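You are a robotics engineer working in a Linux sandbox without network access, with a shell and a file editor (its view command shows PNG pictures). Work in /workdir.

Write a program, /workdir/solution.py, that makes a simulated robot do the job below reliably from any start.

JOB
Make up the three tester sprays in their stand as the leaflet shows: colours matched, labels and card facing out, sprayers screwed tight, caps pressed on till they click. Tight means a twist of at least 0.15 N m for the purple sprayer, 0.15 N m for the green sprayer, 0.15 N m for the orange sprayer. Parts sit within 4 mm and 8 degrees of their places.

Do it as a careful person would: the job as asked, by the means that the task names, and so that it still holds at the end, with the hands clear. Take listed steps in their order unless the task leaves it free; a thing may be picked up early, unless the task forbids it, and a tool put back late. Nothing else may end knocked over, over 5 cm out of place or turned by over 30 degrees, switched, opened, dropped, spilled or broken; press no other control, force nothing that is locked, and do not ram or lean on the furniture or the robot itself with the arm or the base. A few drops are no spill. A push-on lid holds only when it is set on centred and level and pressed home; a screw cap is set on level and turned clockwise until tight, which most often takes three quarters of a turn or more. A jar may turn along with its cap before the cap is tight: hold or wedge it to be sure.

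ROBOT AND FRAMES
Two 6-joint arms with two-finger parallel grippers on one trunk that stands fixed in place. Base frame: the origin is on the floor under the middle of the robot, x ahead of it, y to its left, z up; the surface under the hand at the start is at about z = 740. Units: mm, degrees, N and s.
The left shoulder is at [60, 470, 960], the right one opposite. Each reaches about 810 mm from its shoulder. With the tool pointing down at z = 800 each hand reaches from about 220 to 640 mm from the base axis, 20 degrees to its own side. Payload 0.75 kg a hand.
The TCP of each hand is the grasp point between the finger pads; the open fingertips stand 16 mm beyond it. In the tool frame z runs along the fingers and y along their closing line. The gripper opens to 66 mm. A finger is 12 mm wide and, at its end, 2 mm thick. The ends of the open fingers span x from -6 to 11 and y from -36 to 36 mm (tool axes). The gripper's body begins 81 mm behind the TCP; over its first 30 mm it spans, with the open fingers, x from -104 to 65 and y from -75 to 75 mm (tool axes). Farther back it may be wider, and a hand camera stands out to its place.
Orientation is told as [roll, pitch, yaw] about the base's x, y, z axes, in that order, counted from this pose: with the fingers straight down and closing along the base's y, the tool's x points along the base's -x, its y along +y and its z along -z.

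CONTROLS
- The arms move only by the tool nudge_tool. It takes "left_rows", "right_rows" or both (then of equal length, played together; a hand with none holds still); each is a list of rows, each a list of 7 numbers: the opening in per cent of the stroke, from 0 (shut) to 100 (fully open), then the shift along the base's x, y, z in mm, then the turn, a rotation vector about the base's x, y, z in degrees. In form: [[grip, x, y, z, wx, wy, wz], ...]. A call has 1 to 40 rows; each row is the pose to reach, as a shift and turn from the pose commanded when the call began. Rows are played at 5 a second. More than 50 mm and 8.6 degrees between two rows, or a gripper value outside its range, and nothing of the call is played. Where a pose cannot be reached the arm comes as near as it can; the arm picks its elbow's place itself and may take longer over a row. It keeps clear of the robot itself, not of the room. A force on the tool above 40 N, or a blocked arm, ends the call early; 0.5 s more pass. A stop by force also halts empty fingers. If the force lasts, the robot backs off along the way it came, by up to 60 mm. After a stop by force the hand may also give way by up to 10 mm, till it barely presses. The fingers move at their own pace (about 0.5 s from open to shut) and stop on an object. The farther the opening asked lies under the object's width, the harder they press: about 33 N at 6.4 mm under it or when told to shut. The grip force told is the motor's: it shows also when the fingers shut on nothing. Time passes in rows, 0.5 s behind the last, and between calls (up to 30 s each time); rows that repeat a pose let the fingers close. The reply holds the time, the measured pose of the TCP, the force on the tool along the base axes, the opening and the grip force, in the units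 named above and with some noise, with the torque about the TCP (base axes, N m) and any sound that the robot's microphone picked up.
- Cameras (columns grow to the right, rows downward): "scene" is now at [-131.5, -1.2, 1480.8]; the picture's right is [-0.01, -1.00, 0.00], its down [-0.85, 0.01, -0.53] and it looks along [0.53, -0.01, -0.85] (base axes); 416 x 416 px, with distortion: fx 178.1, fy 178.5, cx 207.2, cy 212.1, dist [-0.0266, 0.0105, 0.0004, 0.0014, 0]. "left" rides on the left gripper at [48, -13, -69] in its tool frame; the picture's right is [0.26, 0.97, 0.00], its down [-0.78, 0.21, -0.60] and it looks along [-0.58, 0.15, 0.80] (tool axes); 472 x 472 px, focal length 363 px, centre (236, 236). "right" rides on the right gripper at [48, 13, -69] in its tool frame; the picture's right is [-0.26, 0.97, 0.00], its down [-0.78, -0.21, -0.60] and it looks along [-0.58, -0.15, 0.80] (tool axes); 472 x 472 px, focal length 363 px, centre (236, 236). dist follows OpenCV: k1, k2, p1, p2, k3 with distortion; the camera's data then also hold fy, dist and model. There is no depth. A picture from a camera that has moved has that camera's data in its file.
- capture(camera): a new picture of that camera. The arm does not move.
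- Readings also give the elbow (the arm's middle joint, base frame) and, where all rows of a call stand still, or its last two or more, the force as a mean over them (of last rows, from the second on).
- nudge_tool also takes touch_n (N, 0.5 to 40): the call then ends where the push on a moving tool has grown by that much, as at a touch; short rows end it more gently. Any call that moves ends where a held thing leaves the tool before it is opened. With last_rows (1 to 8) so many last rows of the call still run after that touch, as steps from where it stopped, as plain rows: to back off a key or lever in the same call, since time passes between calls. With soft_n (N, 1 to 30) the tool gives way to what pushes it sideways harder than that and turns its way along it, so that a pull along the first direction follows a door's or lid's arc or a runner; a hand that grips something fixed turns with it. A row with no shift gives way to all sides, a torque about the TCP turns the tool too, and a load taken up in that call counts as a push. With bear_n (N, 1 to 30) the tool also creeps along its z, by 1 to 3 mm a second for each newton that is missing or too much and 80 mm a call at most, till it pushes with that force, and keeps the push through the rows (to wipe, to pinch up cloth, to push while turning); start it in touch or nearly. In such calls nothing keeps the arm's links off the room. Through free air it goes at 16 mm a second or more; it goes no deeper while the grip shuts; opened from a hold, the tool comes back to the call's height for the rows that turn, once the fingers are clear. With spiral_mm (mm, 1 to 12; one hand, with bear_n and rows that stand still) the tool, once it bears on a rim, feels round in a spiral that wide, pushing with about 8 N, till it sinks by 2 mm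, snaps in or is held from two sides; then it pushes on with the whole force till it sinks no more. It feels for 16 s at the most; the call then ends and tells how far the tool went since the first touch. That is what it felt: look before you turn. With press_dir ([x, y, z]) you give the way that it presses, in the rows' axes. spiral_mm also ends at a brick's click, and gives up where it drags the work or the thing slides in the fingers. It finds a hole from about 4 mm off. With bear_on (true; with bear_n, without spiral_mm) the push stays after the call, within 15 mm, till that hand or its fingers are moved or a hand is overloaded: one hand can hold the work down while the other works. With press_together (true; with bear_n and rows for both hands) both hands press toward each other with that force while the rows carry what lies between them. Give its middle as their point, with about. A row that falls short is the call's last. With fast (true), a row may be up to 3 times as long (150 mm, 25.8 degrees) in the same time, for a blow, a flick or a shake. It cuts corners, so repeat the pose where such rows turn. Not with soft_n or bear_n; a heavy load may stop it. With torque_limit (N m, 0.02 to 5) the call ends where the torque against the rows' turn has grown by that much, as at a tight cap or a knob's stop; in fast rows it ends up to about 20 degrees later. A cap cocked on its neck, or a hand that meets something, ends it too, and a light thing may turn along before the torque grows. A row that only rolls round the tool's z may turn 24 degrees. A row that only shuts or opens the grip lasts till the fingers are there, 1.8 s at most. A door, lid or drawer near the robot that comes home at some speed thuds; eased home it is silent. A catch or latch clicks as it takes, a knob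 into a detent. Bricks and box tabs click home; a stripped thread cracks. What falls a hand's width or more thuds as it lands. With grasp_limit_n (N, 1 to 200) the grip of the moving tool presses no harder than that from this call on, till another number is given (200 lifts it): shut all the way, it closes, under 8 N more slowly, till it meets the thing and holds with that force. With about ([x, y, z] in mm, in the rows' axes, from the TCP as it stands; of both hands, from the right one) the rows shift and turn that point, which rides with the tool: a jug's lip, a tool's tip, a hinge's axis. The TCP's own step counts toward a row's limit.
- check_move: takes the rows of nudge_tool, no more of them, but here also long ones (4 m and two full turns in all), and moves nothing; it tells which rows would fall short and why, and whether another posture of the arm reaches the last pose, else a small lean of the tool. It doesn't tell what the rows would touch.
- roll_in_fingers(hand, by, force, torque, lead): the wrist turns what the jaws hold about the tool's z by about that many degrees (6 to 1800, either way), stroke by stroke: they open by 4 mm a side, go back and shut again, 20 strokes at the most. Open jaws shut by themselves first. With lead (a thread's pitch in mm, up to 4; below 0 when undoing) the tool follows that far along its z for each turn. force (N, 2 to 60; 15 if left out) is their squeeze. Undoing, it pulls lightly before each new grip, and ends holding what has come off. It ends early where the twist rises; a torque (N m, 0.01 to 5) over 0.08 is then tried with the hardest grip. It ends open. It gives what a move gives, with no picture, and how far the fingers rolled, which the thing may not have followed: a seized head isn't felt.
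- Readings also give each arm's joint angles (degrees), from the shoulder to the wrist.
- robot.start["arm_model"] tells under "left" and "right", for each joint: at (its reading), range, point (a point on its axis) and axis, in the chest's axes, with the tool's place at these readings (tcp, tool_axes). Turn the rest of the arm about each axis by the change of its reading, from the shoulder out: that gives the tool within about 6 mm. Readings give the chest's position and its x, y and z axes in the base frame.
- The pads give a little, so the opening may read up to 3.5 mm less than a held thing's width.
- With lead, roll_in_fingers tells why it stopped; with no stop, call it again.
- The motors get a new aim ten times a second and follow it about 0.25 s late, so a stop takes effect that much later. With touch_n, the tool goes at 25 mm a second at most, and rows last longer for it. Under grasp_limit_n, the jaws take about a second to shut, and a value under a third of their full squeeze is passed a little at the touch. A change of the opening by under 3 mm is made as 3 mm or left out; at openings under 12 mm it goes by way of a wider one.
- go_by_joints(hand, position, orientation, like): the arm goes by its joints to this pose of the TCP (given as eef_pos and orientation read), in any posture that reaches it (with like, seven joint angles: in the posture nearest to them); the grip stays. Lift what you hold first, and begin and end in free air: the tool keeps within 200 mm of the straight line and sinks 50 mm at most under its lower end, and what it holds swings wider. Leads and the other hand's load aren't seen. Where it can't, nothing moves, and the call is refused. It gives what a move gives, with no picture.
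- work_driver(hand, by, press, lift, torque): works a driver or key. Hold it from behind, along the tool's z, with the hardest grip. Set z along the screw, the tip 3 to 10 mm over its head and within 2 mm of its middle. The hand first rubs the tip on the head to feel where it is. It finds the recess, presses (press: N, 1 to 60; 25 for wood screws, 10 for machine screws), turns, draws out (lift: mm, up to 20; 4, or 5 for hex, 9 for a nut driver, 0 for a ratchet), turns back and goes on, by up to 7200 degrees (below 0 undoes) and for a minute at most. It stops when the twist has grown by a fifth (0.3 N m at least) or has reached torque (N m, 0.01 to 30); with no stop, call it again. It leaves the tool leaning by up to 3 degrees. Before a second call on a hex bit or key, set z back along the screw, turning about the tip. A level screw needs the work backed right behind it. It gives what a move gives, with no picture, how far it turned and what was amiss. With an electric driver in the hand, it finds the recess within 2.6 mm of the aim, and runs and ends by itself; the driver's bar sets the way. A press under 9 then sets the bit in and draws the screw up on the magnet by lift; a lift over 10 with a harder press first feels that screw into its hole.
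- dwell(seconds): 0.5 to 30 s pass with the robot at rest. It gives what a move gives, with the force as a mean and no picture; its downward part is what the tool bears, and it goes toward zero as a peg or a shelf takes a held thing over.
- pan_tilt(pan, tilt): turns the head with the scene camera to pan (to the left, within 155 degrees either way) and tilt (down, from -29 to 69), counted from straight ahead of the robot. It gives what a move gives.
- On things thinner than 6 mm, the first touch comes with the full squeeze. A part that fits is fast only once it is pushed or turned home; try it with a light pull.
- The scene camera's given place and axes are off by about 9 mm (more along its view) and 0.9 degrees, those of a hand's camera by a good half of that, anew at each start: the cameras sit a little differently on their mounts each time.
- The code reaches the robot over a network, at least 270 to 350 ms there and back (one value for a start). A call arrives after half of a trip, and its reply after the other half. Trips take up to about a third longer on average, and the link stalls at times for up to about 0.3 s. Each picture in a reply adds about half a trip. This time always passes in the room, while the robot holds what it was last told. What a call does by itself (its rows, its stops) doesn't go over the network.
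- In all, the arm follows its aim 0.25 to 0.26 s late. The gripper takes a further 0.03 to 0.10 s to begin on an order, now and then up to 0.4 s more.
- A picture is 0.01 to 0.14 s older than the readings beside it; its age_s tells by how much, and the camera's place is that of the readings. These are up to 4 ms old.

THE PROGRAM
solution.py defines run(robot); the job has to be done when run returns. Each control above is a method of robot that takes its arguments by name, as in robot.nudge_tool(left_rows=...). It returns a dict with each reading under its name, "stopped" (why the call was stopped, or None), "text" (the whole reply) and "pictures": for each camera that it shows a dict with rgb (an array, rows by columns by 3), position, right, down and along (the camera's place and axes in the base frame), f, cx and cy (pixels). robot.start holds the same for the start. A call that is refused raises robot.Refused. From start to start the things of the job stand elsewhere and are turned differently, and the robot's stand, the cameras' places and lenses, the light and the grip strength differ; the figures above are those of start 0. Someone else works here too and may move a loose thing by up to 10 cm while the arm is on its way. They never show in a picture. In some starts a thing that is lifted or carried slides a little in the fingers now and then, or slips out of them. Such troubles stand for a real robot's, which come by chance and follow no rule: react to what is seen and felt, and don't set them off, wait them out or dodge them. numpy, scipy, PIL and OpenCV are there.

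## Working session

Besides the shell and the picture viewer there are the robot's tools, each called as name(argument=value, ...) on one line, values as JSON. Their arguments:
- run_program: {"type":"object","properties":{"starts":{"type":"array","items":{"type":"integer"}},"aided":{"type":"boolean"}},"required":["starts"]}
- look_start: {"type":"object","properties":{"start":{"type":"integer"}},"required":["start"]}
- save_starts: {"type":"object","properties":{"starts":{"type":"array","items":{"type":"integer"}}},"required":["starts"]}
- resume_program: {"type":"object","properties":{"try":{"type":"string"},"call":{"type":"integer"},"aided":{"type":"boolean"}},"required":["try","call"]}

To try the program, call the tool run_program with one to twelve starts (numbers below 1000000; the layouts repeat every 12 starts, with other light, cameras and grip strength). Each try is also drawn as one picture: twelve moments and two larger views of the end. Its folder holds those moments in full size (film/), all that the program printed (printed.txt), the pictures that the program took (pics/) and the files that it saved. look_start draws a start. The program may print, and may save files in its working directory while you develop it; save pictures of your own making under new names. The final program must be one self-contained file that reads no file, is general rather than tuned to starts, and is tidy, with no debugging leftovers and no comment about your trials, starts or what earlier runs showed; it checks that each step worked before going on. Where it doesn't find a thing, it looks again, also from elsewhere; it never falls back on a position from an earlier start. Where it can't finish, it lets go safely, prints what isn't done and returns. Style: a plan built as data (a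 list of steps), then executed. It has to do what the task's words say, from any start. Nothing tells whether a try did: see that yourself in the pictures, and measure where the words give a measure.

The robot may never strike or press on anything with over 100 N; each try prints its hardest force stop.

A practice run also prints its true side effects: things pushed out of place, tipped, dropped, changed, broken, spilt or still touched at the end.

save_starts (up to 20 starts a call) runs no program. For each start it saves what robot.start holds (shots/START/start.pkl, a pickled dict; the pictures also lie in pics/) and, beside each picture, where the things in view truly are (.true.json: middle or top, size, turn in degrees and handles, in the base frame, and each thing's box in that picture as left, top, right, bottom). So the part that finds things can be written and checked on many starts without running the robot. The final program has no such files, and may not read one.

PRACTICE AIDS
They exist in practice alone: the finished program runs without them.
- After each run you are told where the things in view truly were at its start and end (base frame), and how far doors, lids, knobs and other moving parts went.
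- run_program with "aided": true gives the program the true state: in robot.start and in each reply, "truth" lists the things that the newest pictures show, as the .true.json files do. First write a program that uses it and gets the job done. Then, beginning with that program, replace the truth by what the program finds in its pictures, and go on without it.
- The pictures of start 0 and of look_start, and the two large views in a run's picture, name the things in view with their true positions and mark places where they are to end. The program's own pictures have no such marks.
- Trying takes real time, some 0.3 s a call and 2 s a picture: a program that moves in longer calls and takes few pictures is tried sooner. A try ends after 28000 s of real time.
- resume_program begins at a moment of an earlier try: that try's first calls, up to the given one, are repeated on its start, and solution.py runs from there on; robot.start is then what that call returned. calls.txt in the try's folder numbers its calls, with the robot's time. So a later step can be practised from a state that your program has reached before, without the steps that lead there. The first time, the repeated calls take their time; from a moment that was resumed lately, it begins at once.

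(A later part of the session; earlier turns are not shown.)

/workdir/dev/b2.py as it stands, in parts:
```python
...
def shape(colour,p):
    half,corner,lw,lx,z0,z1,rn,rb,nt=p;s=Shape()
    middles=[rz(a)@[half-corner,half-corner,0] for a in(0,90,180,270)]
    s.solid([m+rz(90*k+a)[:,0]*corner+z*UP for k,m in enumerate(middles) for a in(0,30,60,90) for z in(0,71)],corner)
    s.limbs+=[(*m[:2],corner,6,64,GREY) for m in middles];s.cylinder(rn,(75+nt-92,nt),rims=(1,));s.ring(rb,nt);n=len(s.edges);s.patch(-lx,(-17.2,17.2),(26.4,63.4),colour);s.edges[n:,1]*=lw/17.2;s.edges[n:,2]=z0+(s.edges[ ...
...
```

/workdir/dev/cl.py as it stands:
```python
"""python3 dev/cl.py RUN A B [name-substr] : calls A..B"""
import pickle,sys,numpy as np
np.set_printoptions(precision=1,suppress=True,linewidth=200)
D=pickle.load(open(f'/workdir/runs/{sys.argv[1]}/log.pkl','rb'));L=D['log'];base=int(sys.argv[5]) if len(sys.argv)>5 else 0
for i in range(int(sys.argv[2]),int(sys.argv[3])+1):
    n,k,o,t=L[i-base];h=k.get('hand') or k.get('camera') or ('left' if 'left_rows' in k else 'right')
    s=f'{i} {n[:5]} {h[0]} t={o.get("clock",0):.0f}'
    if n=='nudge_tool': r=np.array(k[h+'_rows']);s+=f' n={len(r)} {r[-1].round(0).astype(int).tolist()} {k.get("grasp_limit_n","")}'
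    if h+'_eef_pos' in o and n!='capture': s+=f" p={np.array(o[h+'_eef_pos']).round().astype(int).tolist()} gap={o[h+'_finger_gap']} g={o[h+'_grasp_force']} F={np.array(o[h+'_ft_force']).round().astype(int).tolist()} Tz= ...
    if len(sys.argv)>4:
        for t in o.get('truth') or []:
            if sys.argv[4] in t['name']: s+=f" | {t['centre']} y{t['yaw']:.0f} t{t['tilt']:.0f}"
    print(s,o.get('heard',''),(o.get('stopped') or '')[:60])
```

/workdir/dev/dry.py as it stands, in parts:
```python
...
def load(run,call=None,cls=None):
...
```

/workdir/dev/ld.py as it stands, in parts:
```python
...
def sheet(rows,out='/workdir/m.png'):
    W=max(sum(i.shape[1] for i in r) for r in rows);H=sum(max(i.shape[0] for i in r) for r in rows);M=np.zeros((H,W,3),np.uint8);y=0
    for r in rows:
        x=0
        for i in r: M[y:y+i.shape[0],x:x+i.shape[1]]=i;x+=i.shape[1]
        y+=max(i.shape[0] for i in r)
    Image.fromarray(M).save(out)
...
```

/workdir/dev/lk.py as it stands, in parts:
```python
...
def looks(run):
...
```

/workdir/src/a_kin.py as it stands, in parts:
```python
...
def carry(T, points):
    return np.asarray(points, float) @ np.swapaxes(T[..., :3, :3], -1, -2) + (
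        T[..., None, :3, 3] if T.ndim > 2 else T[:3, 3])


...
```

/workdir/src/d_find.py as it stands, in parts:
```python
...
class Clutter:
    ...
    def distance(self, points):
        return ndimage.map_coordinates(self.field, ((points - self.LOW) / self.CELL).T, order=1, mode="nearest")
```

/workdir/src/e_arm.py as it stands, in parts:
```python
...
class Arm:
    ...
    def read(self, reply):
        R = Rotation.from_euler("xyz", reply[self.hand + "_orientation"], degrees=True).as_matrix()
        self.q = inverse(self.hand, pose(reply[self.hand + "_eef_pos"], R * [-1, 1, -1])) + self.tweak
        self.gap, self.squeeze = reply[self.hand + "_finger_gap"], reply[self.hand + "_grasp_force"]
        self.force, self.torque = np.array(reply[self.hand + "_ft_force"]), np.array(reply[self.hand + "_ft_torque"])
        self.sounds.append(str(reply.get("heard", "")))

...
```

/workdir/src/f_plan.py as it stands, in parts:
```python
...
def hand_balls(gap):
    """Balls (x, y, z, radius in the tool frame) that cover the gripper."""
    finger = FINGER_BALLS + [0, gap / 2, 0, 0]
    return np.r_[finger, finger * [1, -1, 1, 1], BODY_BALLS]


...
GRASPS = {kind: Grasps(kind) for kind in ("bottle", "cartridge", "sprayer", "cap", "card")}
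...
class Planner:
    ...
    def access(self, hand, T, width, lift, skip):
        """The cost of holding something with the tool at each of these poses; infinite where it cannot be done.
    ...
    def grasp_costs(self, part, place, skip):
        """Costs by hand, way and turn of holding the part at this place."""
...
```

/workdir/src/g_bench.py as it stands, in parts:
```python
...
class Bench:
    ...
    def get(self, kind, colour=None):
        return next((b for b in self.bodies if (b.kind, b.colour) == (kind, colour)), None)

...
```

```bash
cd /workdir && sed -n '/\[655\]/,/\[792\]/p' runs/019_start76/out.txt | cut -c1-200; python3 dev/cl.py 019_start76 700 782 "green sprayer" | grep -v captu | cut -c1-170
```

```text
[655] put green sprayer score=0.61 off=[4.1 2.2 0.6] lean=0.22 TRUE mine-[-3.5 -5.  -0.1] tilt 90/89.8 yaw 31
[655] route green sprayer cost=8.19 hand=right lean=50.00 to=[499.6 -66.9 826. ] TRUE mine-[-3.5 -5.  -0.1] tilt 90/89.8 yaw 31
[660] approach green sprayer score=0.56 moved=[-0.1  0.9  1.3 -0.5 -0.3 -0. ] TRUE mine-[-3.6 -4.1  1.2] tilt 90/90.3 yaw 31
[666] measure green sprayer k=0 score=0.67 both=0 moved=[ 0.1 -0.   1.2 -0.7  1.3  0.8] shift=[0. 0. 0.] gap=29.50 TRUE mine-[-3.1 -4.6  1.5] tilt 89/91.6 yaw 30
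[672] measure green sprayer k=0 score=0.69 both=[0.62, 0.74] moved=[-1.  -0.2  0.9  0.4 -2.5 -0.4] shift=[ 1.2  0.1 -0.2] gap=29.50 TRUE mine-[-0.3 -7.9  0.5] tilt 3/2.7 yaw -107
[678] measure green sprayer k=0 score=0.69 both=[0.62, 0.73] moved=[ 0.2 -0.  -0.2  0.1  0.3 -0.1] shift=[ 1.   0.1 -0.5] gap=29.50 TRUE mine-[-0.1 -8.2  0.3] tilt 0/0.5 yaw -107
[683] down  height=73.00 off=[-0.5 -1.1 -2.2] force=[ 0.6 -0.4  0.2]
[684] down  height=67.00 off=[-0.3 -1.  -1.2] force=[-0.1 -0.1  1.2]
[685] down  height=54.00 off=[ 0.3 -0.8 -0.5] force=[0.7 0.9 0.6]
[686] down  height=41.00 off=[ 0.9 -1.5 -0.7] force=[0.4 0.5 0.9]
[687] down  height=28.00 off=[-1.1  0.7  0.1] force=[-0.1  0.4  1.3]
[688] down  height=15.00 off=[-1.9 -2.1 -2. ] force=[-0.5 -0.3  1.4]
[690] measure green sprayer k=0 score=0.73 both=[0.67, 0.73] moved=[ 0.5  0.1 -0.7  0.1  0.4 -0.1] shift=[ 0.5 -0.3 -0.9] gap=29.50 TRUE mine-[-1.6 -7.3  0.6] tilt 0/0.8 yaw -107
[696] measure green sprayer k=0 score=0.74 both=[0.67, 0.74] moved=[-0.1 -0.1  0.2  0.  -0.2 -0.1] shift=[ 0.7 -0.8 -0.9] gap=29.50 TRUE mine-[-0.9 -7.3 -0. ] tilt 1/0.1 yaw -107
[697] down  height=5.97 off=[-0.4  0.2 -0.2] force=[-0.7  0.8  1.5]
[698] down  height=2.30 off=[0.6 1.  3.2] force=[-4.4 -4.2  3.7]
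[700] measure green sprayer k=0 score=0.76 both=[0.68, 0.74] moved=[ 0.   0.1  0.1 -0.1  1.   0.1] shift=[ 1.2  0.1 -1.3] gap=29.50 TRUE mine-[-1.3 -7.9 -0.2] tilt 0/0.9 yaw -107
[700] seated green sprayer miss=[-0.1 -0.2  5.9] TRUE mine-[-1.3 -7.9 -0.2] tilt 0/0.9 yaw -107
[705] put green sprayer score=0.67 off=[0.8 0.3 5. ] lean=0.29 TRUE mine-[-0.5 -7.7  0.2] tilt 0/0.3 yaw -107
[712] approach green sprayer score=0.65 moved=[ 0.1  0.7 -0.4 -0.3  0.2 -0. ] TRUE mine-[-0.5 -7.  -0.2] tilt 0/0.4 yaw -107
Setback: the right arm stopped in row 1 (right hand): the held thing left the tool; the commanded pose is now the measured one.
== 785 recovered t=1408
[792] locate green sprayer score=0.56 TRUE mine-[-1.7 -7.4  1.9] tilt 0/1.0 yaw 58
701 nudge r t=1234 n=3 [69, -3, 1, 8, 0, 0, 0] 200 p=[484, -42, 853] gap=45.4 g=0.1 F=[2, 2, 0] Tz=-0.02 | [501.0, -59.0, 824.0] y-107 t0  
702 nudge r t=1236 n=4 [69, -31, 1, 27, 1, 0, 0]  p=[455, -43, 874] gap=45.4 g=0.1 F=[2, 3, -1] Tz=0.05 | [501.0, -59.0, 824.0] y-107 t0  
703 nudge r t=1238 n=4 [100, 3, 1, 35, 0, -1, 0]  p=[455, -44, 904] gap=65.9 g=0.1 F=[0, 0, -2] Tz=0.05 | [501.0, -59.0, 824.0] y-107 t0  
706 nudge l t=1246 n=25 [100, -190, 376, 62, 50, -76, -74]  p=[368, 406, 1057] gap=65.9 g=0.0 F=[2, 0, 1] Tz=0.01 | [501.0, -59.0, 824.0] y-107 t0  
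707 nudge l t=1248 n=5 [100, -54, 62, 3, 13, 0, -12]  p=[314, 471, 1064] gap=65.9 g=0.1 F=[1, -1, 0] Tz=0.03 | [501.0, -59.0, 824.0] y-107 t0  
708 nudge r t=1254 n=25 [100, 40, -43, 5, -37, 28, 65]  p=[494, -81, 926] gap=65.9 g=0.0 F=[-4, -4, 0] Tz=-0.03 | [501.0, -59.0, 824.0] y-107 t0  
709 nudge r t=1256 n=7 [100, 6, 18, 11, 10, 2, 33]  p=[502, -65, 932] gap=65.9 g=0.0 F=[-1, -1, 0] Tz=-0.05 | [501.0, -59.0, 824.0] y-107 t0  
711 nudge r t=1259 n=5 [92, -1, -1, -57, -1, 1, 0]  p=[501, -64, 884] gap=60.8 g=0.0 F=[1, 1, 1] Tz=-0.01 | [501.0, -59.0, 824.0] y-107 t0  
713 nudge r t=1261 n=4 [92, -2, 17, -28, 0, -1, 0]  p=[500, -53, 852] gap=60.8 g=0.1 F=[-3, -3, 0] Tz=0.02 | [501.0, -59.0, 824.0] y-107 t0  
714 nudge r t=1262 n=2 [92, -1, -1, 12, 0, -1, 0]  p=[499, -53, 850] gap=60.8 g=0.0 F=[4, 2, 0] Tz=-0.01 | [501.0, -59.0, 824.0] y-107 t0  
715 nudge r t=1264 n=2 [92, 0, 0, 0, 0, 0, 0]  p=[498, -54, 849] gap=60.8 g=0.1 F=[5, 3, -1] Tz=0.01 | [501.0, -59.0, 824.0] y-107 t0  
716 nudge r t=1266 n=6 [0, 2, -2, -7, 0, 1, 0] 25 p=[498, -54, 849] gap=29.9 g=22.7 F=[1, 1, 0] Tz=0.05 | [501.0, -59.0, 824.0] y-107 t0  
717 nudge r t=1268 n=6 [0, -2, 3, 7, 3, 0, -24]  p=[498, -53, 851] gap=29.9 g=23.2 F=[3, 3, 0] Tz=0.04 | [501.0, -59.0, 824.0] y-132 t0  
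718 nudge r t=1270 n=6 [0, -1, 2, 2, 3, 1, -24]  p=[497, -52, 852] gap=29.9 g=22.6 F=[2, 3, -1] Tz=0.04 | [501.0, -59.0, 824.0] y-157 t0  
719 nudge r t=1272 n=6 [0, 0, 3, -11, 2, 2, -24]  p=[496, -50, 853] gap=29.9 g=22.6 F=[-4, -5, 2] Tz=0.06 | [501.0, -59.0, 823.0] y178 t0  
720 nudge r t=1274 n=6 [0, 0, 1, 0, 2, 1, -25]  p=[496, -48, 853] gap=29.9 g=22.6 F=[-3, -4, 0] Tz=0.06 | [501.0, -59.0, 823.0] y153 t1  
721 nudge r t=1276 n=6 [0, 0, -1, -1, 2, 1, -25]  p=[496, -49, 852] gap=29.9 g=22.6 F=[-3, -5, -1] Tz=0.03 | [501.0, -59.0, 823.0] y128 t0  
722 nudge r t=1277 n=3 [67, 1, -3, 6, 0, 0, 0] 200 p=[496, -48, 851] gap=43.9 g=0.1 F=[2, 4, 0] Tz=0.02 | [501.0, -59.0, 823.0] y128 t0  
723 nudge r t=1283 n=25 [67, 5, -6, -7, -10, -3, 113]  p=[498, -52, 851] gap=43.9 g=0.1 F=[-3, -3, 0] Tz=-0.04 | [501.0, -59.0, 823.0] y128 t0  
724 nudge r t=1284 n=2 [67, 0, 0, -1, -1, 0, 10]  p=[499, -53, 850] gap=43.9 g=0.2 F=[-5, -3, 0] Tz=-0.06 | [501.0, -59.0, 823.0] y128 t0  
725 nudge r t=1286 n=2 [67, -4, 4, 0, 0, 0, 0]  p=[498, -53, 849] gap=43.9 g=0.1 F=[-3, -4, 0] Tz=-0.04 | [501.0, -59.0, 823.0] y128 t0  
726 nudge r t=1288 n=6 [0, 2, -2, 6, 1, 0, 0] 25 p=[499, -52, 850] gap=29.5 g=22.7 F=[0, 1, 1] Tz=0.01 | [502.0, -58.0, 823.0] y128 t1  
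727 nudge r t=1290 n=6 [0, -2, 2, 7, 3, 0, -24]  p=[498, -53, 852] gap=29.5 g=22.0 F=[4, 2, -1] Tz=0.04 | [502.0, -59.0, 823.0] y104 t1  
728 nudge r t=1292 n=6 [0, -1, 2, 1, 3, 1, -24]  p=[498, -52, 854] gap=29.5 g=21.6 F=[2, 2, 1] Tz=0.04 | [502.0, -59.0, 823.0] y78 t1  
729 nudge r t=1294 n=6 [0, 0, 3, -11, 2, 2, -24]  p=[498, -49, 855] gap=29.5 g=21.9 F=[-4, -4, 2] Tz=0.05 | [503.0, -59.0, 823.0] y53 t2  
730 nudge r t=1296 n=6 [0, -1, 1, -1, 2, 1, -25]  p=[498, -49, 855] gap=29.5 g=22.0 F=[-3, -5, 1] Tz=0.07 | [503.0, -60.0, 823.0] y28 t3  
731 nudge r t=1298 n=6 [0, 0, 0, -1, 2, 1, -25]  p=[499, -50, 854] gap=29.5 g=22.0 F=[-4, -6, 2] Tz=0.08 | [503.0, -60.0, 823.0] y3 t2  
732 nudge r t=1299 n=3 [67, 3, -4, 8, 0, 0, 0] 200 p=[498, -49, 851] gap=43.6 g=0.0 F=[4, 4, 0] Tz=0.02 | [499.0, -59.0, 822.0] y3 t0  
733 nudge r t=1305 n=25 [67, 2, -5, -9, -10, -3, 113]  p=[497, -50, 850] gap=43.6 g=0.0 F=[-4, -4, 0] Tz=-0.02 | [499.0, -59.0, 822.0] y3 t0  
734 nudge r t=1306 n=2 [67, 0, 0, -1, -1, 0, 10]  p=[497, -51, 849] gap=43.6 g=0.0 F=[-5, -3, 1] Tz=-0.02 | [499.0, -59.0, 822.0] y3 t0  
735 nudge r t=1308 n=2 [67, 1, -1, 1, 0, 0, 0]  p=[498, -52, 850] gap=43.6 g=0.1 F=[-4, -3, 0] Tz=-0.02 | [499.0, -59.0, 822.0] y3 t0  
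736 nudge r t=1309 n=2 [67, 0, -1, 11, 0, -1, 0]  p=[498, -52, 850] gap=43.6 g=0.1 F=[4, 3, -1] Tz=0.03 | [499.0, -59.0, 822.0] y3 t0  
737 nudge r t=1311 n=6 [0, -3, 3, -7, 0, 1, 1] 25 p=[498, -53, 848] gap=29.2 g=22.2 F=[1, 1, 0] Tz=-0.01 | [501.0, -59.0, 822.0] y4 t0  
738 nudge r t=1313 n=6 [0, -2, 2, 7, 3, 0, -24]  p=[497, -53, 849] gap=29.2 g=23.1 F=[4, 3, -1] Tz=0.03 | [501.0, -59.0, 822.0] y-21 t0  
739 nudge r t=1315 n=6 [0, -1, 2, 2, 3, 1, -24]  p=[497, -52, 851] gap=29.2 g=22.5 F=[4, 3, 0] Tz=0.0 | [501.0, -59.0, 821.0] y-46 t0  
740 nudge r t=1317 n=6 [0, 0, 3, -11, 2, 2, -24]  p=[496, -50, 852] gap=29.2 g=22.6 F=[-3, -4, 0] Tz=0.04 | [501.0, -59.0, 822.0] y-71 t1  
741 nudge r t=1319 n=6 [0, 0, 1, 0, 2, 1, -24]  p=[496, -49, 852] gap=29.2 g=21.9 F=[-3, -3, 1] Tz=0.03 | [501.0, -60.0, 821.0] y-96 t1  
742 nudge r t=1321 n=6 [0, 0, 0, -1, 2, 1, -25]  p=[497, -50, 851] gap=29.2 g=22.7 F=[-4, -6, 0] Tz=0.06 | [501.0, -60.0, 821.0] y-121 t0  
743 nudge r t=1322 n=3 [67, 2, -3, 5, 0, 0, 0] 200 p=[496, -47, 853] gap=44.3 g=0.1 F=[1, 1, 0] Tz=0.0 | [500.0, -59.0, 821.0] y-121 t0  
744 nudge r t=1328 n=25 [67, 4, -5, -7, -10, -4, 113]  p=[497, -52, 852] gap=44.3 g=0.0 F=[-5, -3, 0] Tz=-0.03 | [500.0, -59.0, 821.0] y-121 t0  
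745 nudge r t=1330 n=2 [67, 0, 0, -1, -1, 0, 10]  p=[498, -52, 851] gap=44.3 g=0.1 F=[-5, -3, 0] Tz=-0.04 | [500.0, -59.0, 821.0] y-121 t0  
746 nudge r t=1331 n=2 [67, 1, -1, 0, 0, 0, -1]  p=[498, -52, 850] gap=44.3 g=0.0 F=[-4, -3, -1] Tz=0.04 | [500.0, -59.0, 821.0] y-121 t0  
747 nudge r t=1332 n=2 [67, 0, -1, 13, 1, -1, 0]  p=[499, -52, 850] gap=44.3 g=0.1 F=[4, 5, 0] Tz=0.04 | [500.0, -59.0, 821.0] y-121 t0  
748 nudge r t=1334 n=6 [0, -2, 4, -6, 0, 0, 1] 25 p=[498, -52, 850] gap=29.2 g=22.6 F=[0, 0, 0] Tz=0.01 | [501.0, -59.0, 821.0] y-120 t1  
749 nudge r t=1336 n=6 [0, -3, 1, 6, 3, 0, -24]  p=[498, -53, 852] gap=29.2 g=22.4 F=[3, 2, 0] Tz=0.05 | [501.0, -60.0, 821.0] y-145 t1  
750 nudge r t=1338 n=6 [0, -1, 2, 1, 3, 1, -24]  p=[497, -52, 854] gap=29.2 g=22.8 F=[2, 2, 0] Tz=0.06 | [501.0, -60.0, 821.0] y-170 t0  
751 nudge r t=1340 n=6 [0, 0, 3, -11, 2, 2, -24]  p=[497, -50, 854] gap=29.2 g=22.4 F=[-4, -5, 3] Tz=0.04 | [501.0, -59.0, 820.0] y165 t1  
752 nudge r t=1342 n=6 [0, -1, 1, 0, 2, 1, -24]  p=[497, -49, 854] gap=29.2 g=22.6 F=[-3, -5, 2] Tz=0.06 | [502.0, -59.0, 820.0] y140 t1  
753 nudge r t=1344 n=6 [0, 0, 0, -1, 2, 1, -25]  p=[498, -50, 854] gap=29.2 g=22.4 F=[-4, -5, 2] Tz=0.02 | [502.0, -60.0, 820.0] y115 t1  
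754 nudge r t=1346 n=3 [67, 3, -3, 7, 0, 0, 0] 200 p=[497, -49, 855] gap=44.3 g=0.0 F=[-3, -4, -1] Tz=-0.01 | [501.0, -59.0, 820.0] y115 t0  
755 nudge r t=1352 n=25 [67, 3, -5, -9, -10, -3, 113]  p=[497, -52, 850] gap=44.3 g=0.1 F=[-4, -2, 0] Tz=0.0 | [501.0, -59.0, 820.0] y115 t0  
756 nudge r t=1353 n=2 [67, 0, 0, -1, -1, 0, 10]  p=[497, -51, 849] gap=44.3 g=0.0 F=[-4, -4, 1] Tz=-0.07 | [501.0, -59.0, 820.0] y115 t0  
757 nudge r t=1354 n=2 [67, 3, 0, 15, 1, -1, -1]  p=[497, -52, 851] gap=44.3 g=0.1 F=[-1, -1, -1] Tz=0.01 | [501.0, -59.0, 820.0] y115 t0  
758 nudge r t=1355 n=2 [67, -3, -3, -17, -1, 1, 0]  p=[498, -52, 850] gap=44.3 g=0.0 F=[1, 1, 2] Tz=-0.01 | [501.0, -59.0, 820.0] y115 t0  
759 nudge r t=1356 n=2 [67, 4, 3, 20, 1, -2, 0]  p=[499, -51, 856] gap=44.3 g=0.0 F=[-2, -2, -1] Tz=0.0 | [501.0, -59.0, 820.0] y115 t0  
760 nudge r t=1358 n=6 [0, -4, 3, -5, 0, 1, 1] 25 p=[500, -50, 860] gap=29.5 g=21.9 F=[-5, -4, -1] Tz=-0.01 | [502.0, -59.0, 823.0] y116 t2  
761 nudge r t=1361 n=6 [0, -3, 0, 0, 2, 1, -25]  p=[499, -51, 858] gap=29.5 g=22.3 F=[3, 2, 3] Tz=0.06 | [502.0, -59.0, 820.0] y91 t1  
762 nudge r t=1363 n=6 [0, -1, 2, 1, 3, 1, -24]  p=[499, -50, 860] gap=29.5 g=22.0 F=[2, 2, 2] Tz=0.11 | [502.0, -60.0, 820.0] y67 t1  
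763 nudge r t=1365 n=6 [0, 0, 3, -11, 2, 2, -24]  p=[499, -47, 862] gap=29.9 g=22.7 F=[-2, -3, 4] Tz=0.25 | [500.0, -60.0, 819.0] y57 t0  
764 nudge r t=1367 n=6 [0, 0, 1, 0, 2, 1, -25]  p=[503, -49, 861] gap=28.8 g=19.2 F=[0, -3, 4] Tz=0.17 | [499.0, -60.0, 820.0] y55 t1  
765 nudge r t=1369 n=6 [0, 0, -1, -1, 2, 1, -25]  p=[505, -54, 861] gap=23.8 g=18.9 F=[-2, -6, 4] Tz=0.1 | [496.0, -59.0, 820.0] y57 t3  
766 nudge r t=1370 n=3 [67, 10, -8, 15, 1, -1, -1] 200 p=[503, -51, 860] gap=43.9 g=0.0 F=[2, 3, 0] Tz=0.02 | [500.0, -60.0, 819.0] y58 t0  
767 nudge r t=1376 n=25 [67, -4, -1, -17, -11, -3, 113]  p=[498, -52, 850] gap=43.9 g=0.1 F=[-3, -4, 0] Tz=-0.03 | [500.0, -60.0, 819.0] y58 t0  
768 nudge r t=1377 n=2 [67, 0, 0, -1, -1, 0, 10]  p=[498, -53, 849] gap=43.9 g=0.1 F=[-4, -4, 0] Tz=-0.02 | [500.0, -60.0, 819.0] y58 t0  
769 nudge r t=1378 n=2 [67, 0, 0, 0, 0, 0, 0]  p=[498, -53, 850] gap=43.9 g=0.0 F=[-5, -3, 0] Tz=0.0 | [500.0, -60.0, 819.0] y58 t0  
770 nudge r t=1380 n=6 [0, -2, 2, 6, 0, 0, 1] 25 p=[498, -53, 850] gap=29.2 g=22.6 F=[1, 1, 0] Tz=0.01 | [501.0, -60.0, 820.0] y59 t1  
771 nudge r t=1382 n=6 [0, -2, 2, 7, 3, 0, -25]  p=[497, -50, 852] gap=29.9 g=23.9 F=[5, 5, 1] Tz=0.21 | [500.0, -60.0, 820.0] y55 t0  
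772 nudge r t=1384 n=6 [0, -1, 1, 1, 3, 1, -24]  p=[497, -49, 855] gap=29.5 g=22.5 F=[6, 5, 0] Tz=0.47 | [499.0, -61.0, 820.0] y55 t2  
773 nudge r t=1386 n=2 [0, 0, 0, 0, 1, 0, -5]  p=[498, -49, 855] gap=28.8 g=20.3 F=[4, 4, 0] Tz=0.14 | [498.0, -63.0, 821.0] y55 t3  
774 nudge r t=1388 n=6 [0, 0, 2, -12, 2, 2, -24]  p=[499, -50, 858] gap=24.8 g=25.0 F=[0, -1, 2] Tz=0.02 | [493.0, -65.0, 822.0] y57 t7  
775 nudge r t=1390 n=6 [0, 0, 1, 0, 2, 1, -25]  p=[501, -50, 859] gap=13.0 g=17.7 F=[-2, -2, 3] Tz=0.02 | [488.0, -61.0, 821.0] y59 t11  
776 nudge r t=1391 n=5 [0, 0, -1, 0, 1, 0, -20]  p=[502, -49, 860] gap=0.0 g=21.9 F=[0, -1, 3] Tz=0.02 | [487.0, -62.0, 822.0] y59 t13  stopped in row 1 (right hand): the
777 go_by r t=1392 p=[502, -49, 860] gap=0.0 g=22.2 F=[0, 0, -1] Tz=0.01 | [487.0, -62.0, 822.0] y59 t13  
778 nudge r t=1394 n=3 [24, 0, 0, 0, 0, 0, 0] 200 p=[503, -50, 861] gap=15.8 g=0.0 F=[0, 0, 0] Tz=-0.04 | [487.0, -67.0, 823.0] y59 t13  
779 nudge r t=1396 n=4 [24, -16, 0, 40, 0, 0, 0]  p=[489, -49, 894] gap=15.8 g=0.1 F=[4, 4, -1] Tz=0.04 | [499.0, -59.0, 820.0] y58 t1  
780 nudge r t=1397 n=4 [100, 3, 0, 36, 1, 0, 0]  p=[489, -49, 922] gap=65.9 g=0.0 F=[0, 0, -2] Tz=-0.02 | [500.0, -59.0, 819.0] y58 t0  
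781 go_by l t=1398 p=[313, 471, 1064] gap=65.9 g=0.0 F=[0, 0, 0] Tz=0.01 | [500.0, -59.0, 819.0] y58 t0  
782 nudge l t=1400 n=3 [100, 2, 0, 3, 0, 0, 0] 200 p=[314, 471, 1066] gap=65.9 g=0.1 F=[-1, 0, -1] Tz=-0.04 | [500.0, -59.0, 819.0] y58 t0  
```

```bash
cd /workdir && sed -n '/\[792\]/,/\[1264\]/p' runs/019_start76/out.txt | grep -v "down \|measure" | cut -c1-200; python3 dev/cl.py 019_start76 905 930 "orange sprayer" | grep -v captu | cut -c1-170; python3 - <<'EOF'
exec(open('/workdir/dev/lk.py').read().split("if __name__")[0])
for r,a,b in (('019_start76',925,990),):
    L=looks(r);print(r,[c for c in L.calls if a<c<b])
EOF
```

```text
[792] locate green sprayer score=0.56 TRUE mine-[-1.7 -7.4  1.9] tilt 0/1.0 yaw 58
[792] route orange sprayer cost=14.67 hand=left lean=90.00 to=[264.1  30.3 755.4] TRUE mine-[ 1.  -4.8 -0.1] tilt 90/90.1 yaw 153
[797] approach orange sprayer score=0.66 moved=[-0.2 -0.4 -0.8  0.  -0.   0.8] TRUE mine-[ 0.9 -5.2 -0.9] tilt 90/90.1 yaw 153
[808] seated orange sprayer miss=[-0.4 -0.4 -0.7] TRUE mine-[ 1.2 -2.2 -0.3] tilt 89/90.0 yaw 31
[812] put orange sprayer score=0.67 off=[-1.4 -0.3 -0.2] lean=0.14 TRUE mine-[ 1.3 -2.1  0.2] tilt 90/89.9 yaw 31
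[812] route orange sprayer cost=8.39 hand=right lean=50.00 to=[ 498.7 -143.2  826. ] TRUE mine-[ 1.3 -2.1  0.2] tilt 90/89.9 yaw 31
[817] approach orange sprayer score=0.66 moved=[-0.4  0.1  0.8  1.   0.6 -0.4] TRUE mine-[ 0.9 -2.   1.1] tilt 90/91.0 yaw 31
[860] seated orange sprayer miss=[-0.4 -0.   4.9] TRUE mine-[-2.7 -6.7  0.1] tilt 1/0.4 yaw 63
[865] put orange sprayer score=0.66 off=[0.5 1.4 4.7] lean=0.28 TRUE mine-[-1.8 -7.8 -0.1] tilt 0/0.3 yaw 63
[872] approach orange sprayer score=0.70 moved=[-0.3 -0.2  0.6  0.1  0.2 -0. ] TRUE mine-[-2.1 -7.9  0.4] tilt 0/0.2 yaw 63
== 933 recovered t=1707
[941] locate orange sprayer score=0.11 TRUE mine-[ 20.7 -16.    1.8] tilt 12/12.8 yaw -130
[953] approach green sprayer score=0.62 moved=[ 1.2  0.1 -1.8 -0.3  0.2 -0. ] TRUE mine-[-0.4 -7.3  0.1] tilt 0/0.4 yaw 58
== 971 recovered t=1798
[977] locate green sprayer score=0.22 TRUE mine-[-5.3 -6.6 -1.7] tilt 12/13.5 yaw 58
[984] spotted green sprayer  TRUE mine-[-0.4 -6.8  0.6] tilt 12/12.0 yaw 58
Setback: the orange sprayer is nowhere to be seen.
== 1264 recovered t=2629
[1264] route green sprayer cost=6.92 hand=right lean=10.00 to=[499.6 -66.9 826. ]
905 nudge r t=1651 n=2 [67, 0, -4, -3, 0, 0, 0]  p=[499, -125, 852] gap=43.9 g=0.1 F=[-2, -2, 1] Tz=-0.05 | [501.0, -134.0, 821.0] y50 t0  
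906 nudge r t=1654 n=6 [0, 1, 1, 8, 0, -1, 0] 25 p=[499, -125, 853] gap=29.9 g=22.6 F=[-2, -1, -1] Tz=0.03 | [501.0, -134.0, 821.0] y50 t0  
907 nudge r t=1656 n=6 [0, 4, -1, -5, 2, 1, -25]  p=[501, -124, 852] gap=29.9 g=22.5 F=[-2, -2, 3] Tz=0.08 | [502.0, -133.0, 821.0] y25 t1  
908 nudge r t=1658 n=6 [0, 0, -2, 3, 2, 0, -25]  p=[503, -125, 852] gap=29.9 g=22.3 F=[-1, 0, 2] Tz=0.06 | [503.0, -133.0, 821.0] y-1 t2  
909 nudge r t=1660 n=6 [0, 0, -2, 3, 2, 0, -25]  p=[502, -127, 852] gap=29.9 g=22.5 F=[2, 0, 2] Tz=0.07 | [502.0, -134.0, 821.0] y-26 t2  
910 nudge r t=1662 n=6 [0, 0, -1, 3, 3, 0, -25]  p=[503, -129, 852] gap=29.9 g=22.8 F=[1, 1, 1] Tz=0.06 | [503.0, -135.0, 821.0] y-51 t2  
911 nudge r t=1664 n=6 [0, -1, -1, 0, 2, 1, -25]  p=[501, -131, 852] gap=29.9 g=22.2 F=[-1, -1, -1] Tz=0.05 | [502.0, -136.0, 821.0] y-76 t2  
912 nudge r t=1665 n=3 [67, 0, 0, -3, 0, 0, 0] 200 p=[502, -131, 853] gap=43.9 g=0.1 F=[-2, -2, 0] Tz=-0.01 | [500.0, -135.0, 820.0] y-76 t0  
913 nudge r t=1672 n=25 [67, -3, 7, 6, -11, -3, 115]  p=[502, -126, 852] gap=43.9 g=0.0 F=[2, 2, -2] Tz=-0.04 | [500.0, -135.0, 820.0] y-76 t0  
914 nudge r t=1673 n=2 [67, 0, 0, 0, -1, 0, 10]  p=[502, -126, 853] gap=43.9 g=0.1 F=[3, 1, -1] Tz=-0.02 | [500.0, -135.0, 820.0] y-76 t0  
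915 nudge r t=1674 n=2 [67, 0, 2, -11, 0, 1, -1]  p=[502, -124, 852] gap=43.9 g=0.0 F=[-4, -3, 1] Tz=0.0 | [500.0, -135.0, 820.0] y-76 t0  
916 nudge r t=1675 n=2 [67, 0, 0, 12, 1, -1, 0]  p=[502, -123, 853] gap=43.9 g=0.1 F=[5, 4, -1] Tz=-0.03 | [500.0, -135.0, 820.0] y-76 t0  
917 nudge r t=1676 n=2 [67, -1, -1, 0, 0, 0, 0]  p=[501, -124, 854] gap=43.9 g=0.1 F=[5, 4, 0] Tz=-0.05 | [500.0, -135.0, 820.0] y-76 t0  
918 nudge r t=1678 n=6 [0, 4, -1, -4, 0, 0, -1] 25 p=[500, -124, 855] gap=29.5 g=22.8 F=[-1, -1, 0] Tz=-0.05 | [502.0, -134.0, 821.0] y-76 t1  
919 nudge r t=1680 n=6 [0, 2, -2, -8, 2, 1, -25]  p=[501, -125, 854] gap=29.5 g=21.9 F=[-3, -3, 2] Tz=0.04 | [501.0, -134.0, 820.0] y-101 t1  
920 nudge r t=1683 n=6 [0, 0, -2, 3, 2, 0, -25]  p=[502, -126, 854] gap=29.5 g=22.7 F=[-2, -2, 2] Tz=0.15 | [502.0, -135.0, 820.0] y-126 t2  
921 nudge r t=1685 n=6 [0, 0, -2, 3, 2, 0, -25]  p=[504, -127, 853] gap=30.2 g=23.9 F=[4, 2, 3] Tz=0.33 | [500.0, -135.0, 819.0] y-134 t0  
922 nudge r t=1686 n=2 [0, 1, 0, -9, 0, 1, -5]  p=[504, -127, 853] gap=29.9 g=23.5 F=[-3, -3, 2] Tz=0.24 | [500.0, -135.0, 819.0] y-134 t0  
923 nudge r t=1688 n=6 [0, -1, 0, 12, 3, 0, -25]  p=[507, -132, 854] gap=29.5 g=21.1 F=[5, 1, 0] Tz=0.14 | [499.0, -135.0, 820.0] y-134 t1  
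924 nudge r t=1692 n=5 [0, -1, 0, 0, 2, 1, -20]  p=[505, -134, 854] gap=0.0 g=9.0 F=[-1, -1, 0] Tz=-0.02 | [488.0, -129.0, 823.0] y-131 t12  stopped in row 5 (right hand)
925 go_by r t=1692 p=[505, -134, 853] gap=0.0 g=9.4 F=[3, 2, 0] Tz=-0.01 | [488.0, -129.0, 823.0] y-131 t12  stopped (right hand): the held thing left the tool; the comm
926 nudge r t=1694 n=3 [24, 0, 0, 0, 0, 0, 0] 200 p=[504, -134, 853] gap=15.8 g=0.0 F=[0, 0, 0] Tz=-0.02 | [487.0, -131.0, 823.0] y-130 t13  
927 nudge r t=1696 n=4 [24, 0, 1, 47, 1, -1, 0]  p=[504, -135, 886] gap=15.8 g=0.1 F=[0, 0, -2] Tz=0.0 | [487.0, -131.0, 823.0] y-130 t12  
928 nudge r t=1697 n=4 [100, -1, -2, 28, 0, 0, 0]  p=[503, -136, 914] gap=65.9 g=0.0 F=[0, 1, -2] Tz=-0.01 | [487.0, -131.0, 823.0] y-130 t12  
929 go_by l t=1698 p=[312, 470, 1062] gap=65.9 g=0.1 F=[-2, 1, -1] Tz=0.0 | [487.0, -131.0, 823.0] y-130 t12  
930 nudge l t=1700 n=3 [100, 3, -1, 2, 0, 0, 0] 200 p=[314, 469, 1064] gap=65.9 g=0.1 F=[-1, 0, -2] Tz=-0.03 | [487.0, -131.0, 823.0] y-130 t12  
019_start76 [935, 938, 941, 943, 945, 947, 951, 953, 973, 975, 977, 979, 981, 984, 988]
```

```bash
cd /workdir && python3 dev/lk.py 3 019_start83:890,892o,911,927,929,931
```

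```text
(no output)
```

View /workdir/m.png

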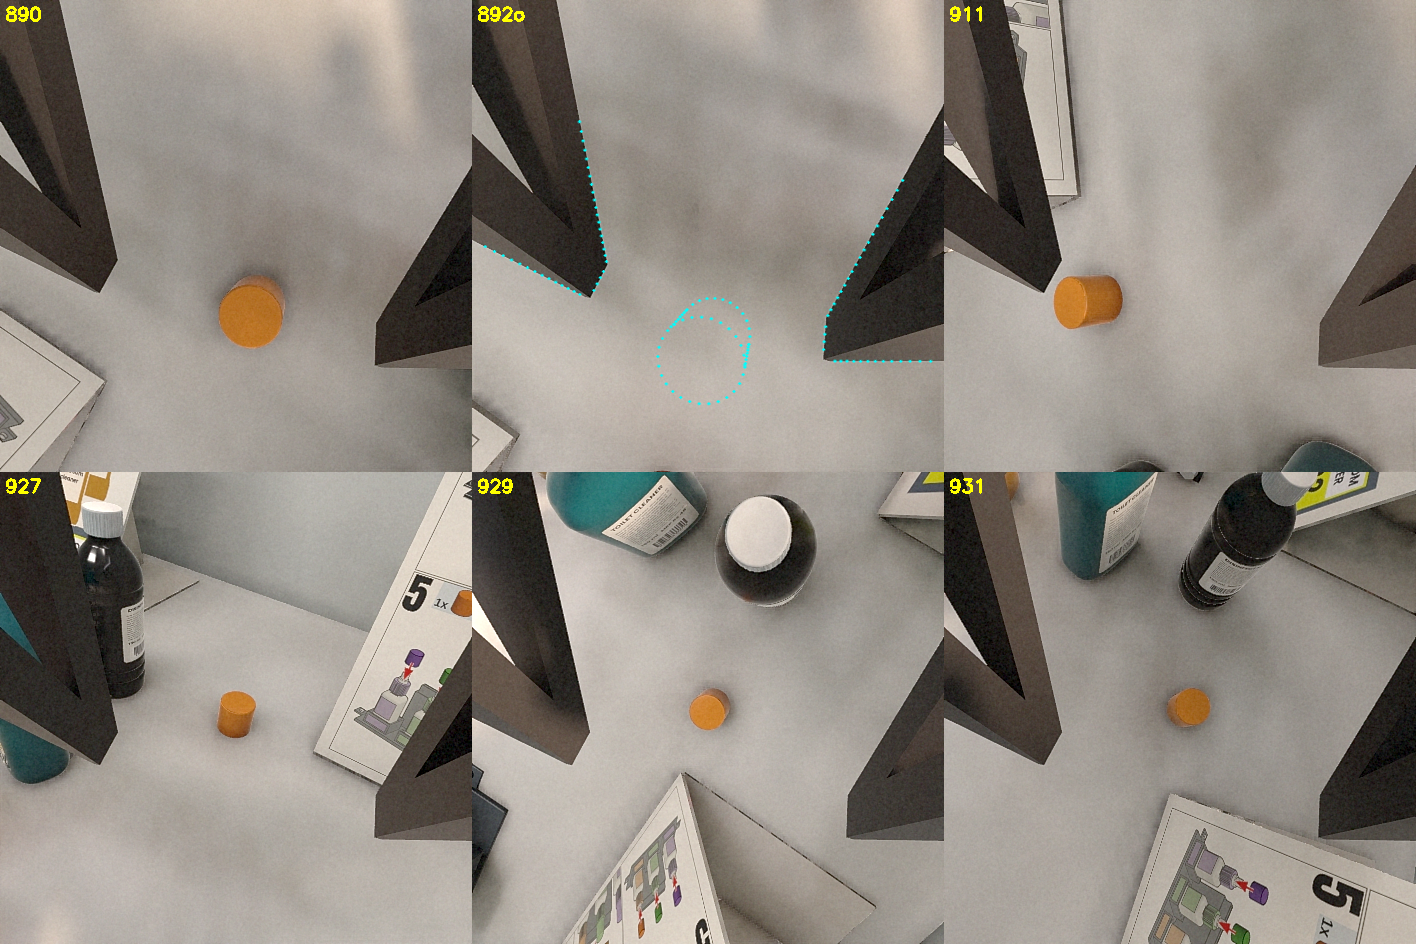

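```bash
cd /workdir && cat > t.py <<'EOF'
exec(open('/workdir/dev/dry.py').read().split("if __name__=='__main__':\n  for st")[0])
ims=[]
for r in ('019_start83','019_start73','019_start79','019_start80'):
    j=load(r,925 if '83' in r else None);F=j.planner.clutter.field<0
    h=(F.any(2)*(F.shape[2]-F[:,:,::-1].argmax(2))*10)
    im=cv2.applyColorMap((h*255/330).clip(0,255).astype(np.uint8),cv2.COLORMAP_VIRIDIS)[...,::-1];im=cv2.resize(im,None,fx=6,fy=6,interpolation=cv2.INTER_NEAREST)
    for b in j.bodies:
        for p in carry(b.T,b.shape.edges[::2,:3]): cv2.circle(im,(int((p[1]+760)*.6+3),int((p[0]-100)*.6+3)),1,(255,255,255),-1)
    ims.append(np.ascontiguousarray(im[::-1,::-1]))
    if '83' in r:
        c=j.get('cap',2);print(c.p,j.planner.clutter.distance(c.p[None]+[0,0,15]))
        print([ (k,round(float(v),1)) for k,v in (('free',j.planner.grasp_costs(c,c.T,None).min()),)])
        T=(c.T@GRASPS['cap'].poses).reshape(-1,4,4);co=j.planner.access('left',T,25.5,25,None);ok=np.isfinite(co)
        room=j.planner.room(T[ok],hand_balls(34),[c]);k=room.argmax();print(ok.sum(),room.max(),T[ok][k].round(2))
        pts=carry(T[ok][k],hand_balls(34)[:,:3]);d=j.planner.clutter.distance(pts)-hand_balls(34)[:,3];print(pts[d.argmin()],hand_balls(34)[d.argmin()])
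sheet([ims[:2],ims[2:]])
EOF
python3 t.py
```

```text
[681.17 153.38 739.87] [15.08]
[('free', 3.5)]
24 -19.0 [[ -0.62   0.     0.78 673.02]
 [  0.01   1.     0.01 153.  ]
 [ -0.78   0.01  -0.62 765.07]
 [  0.     0.     0.     1.  ]]
[598.61 218.22 818.65] [  5.  66. -91.  14.]
```

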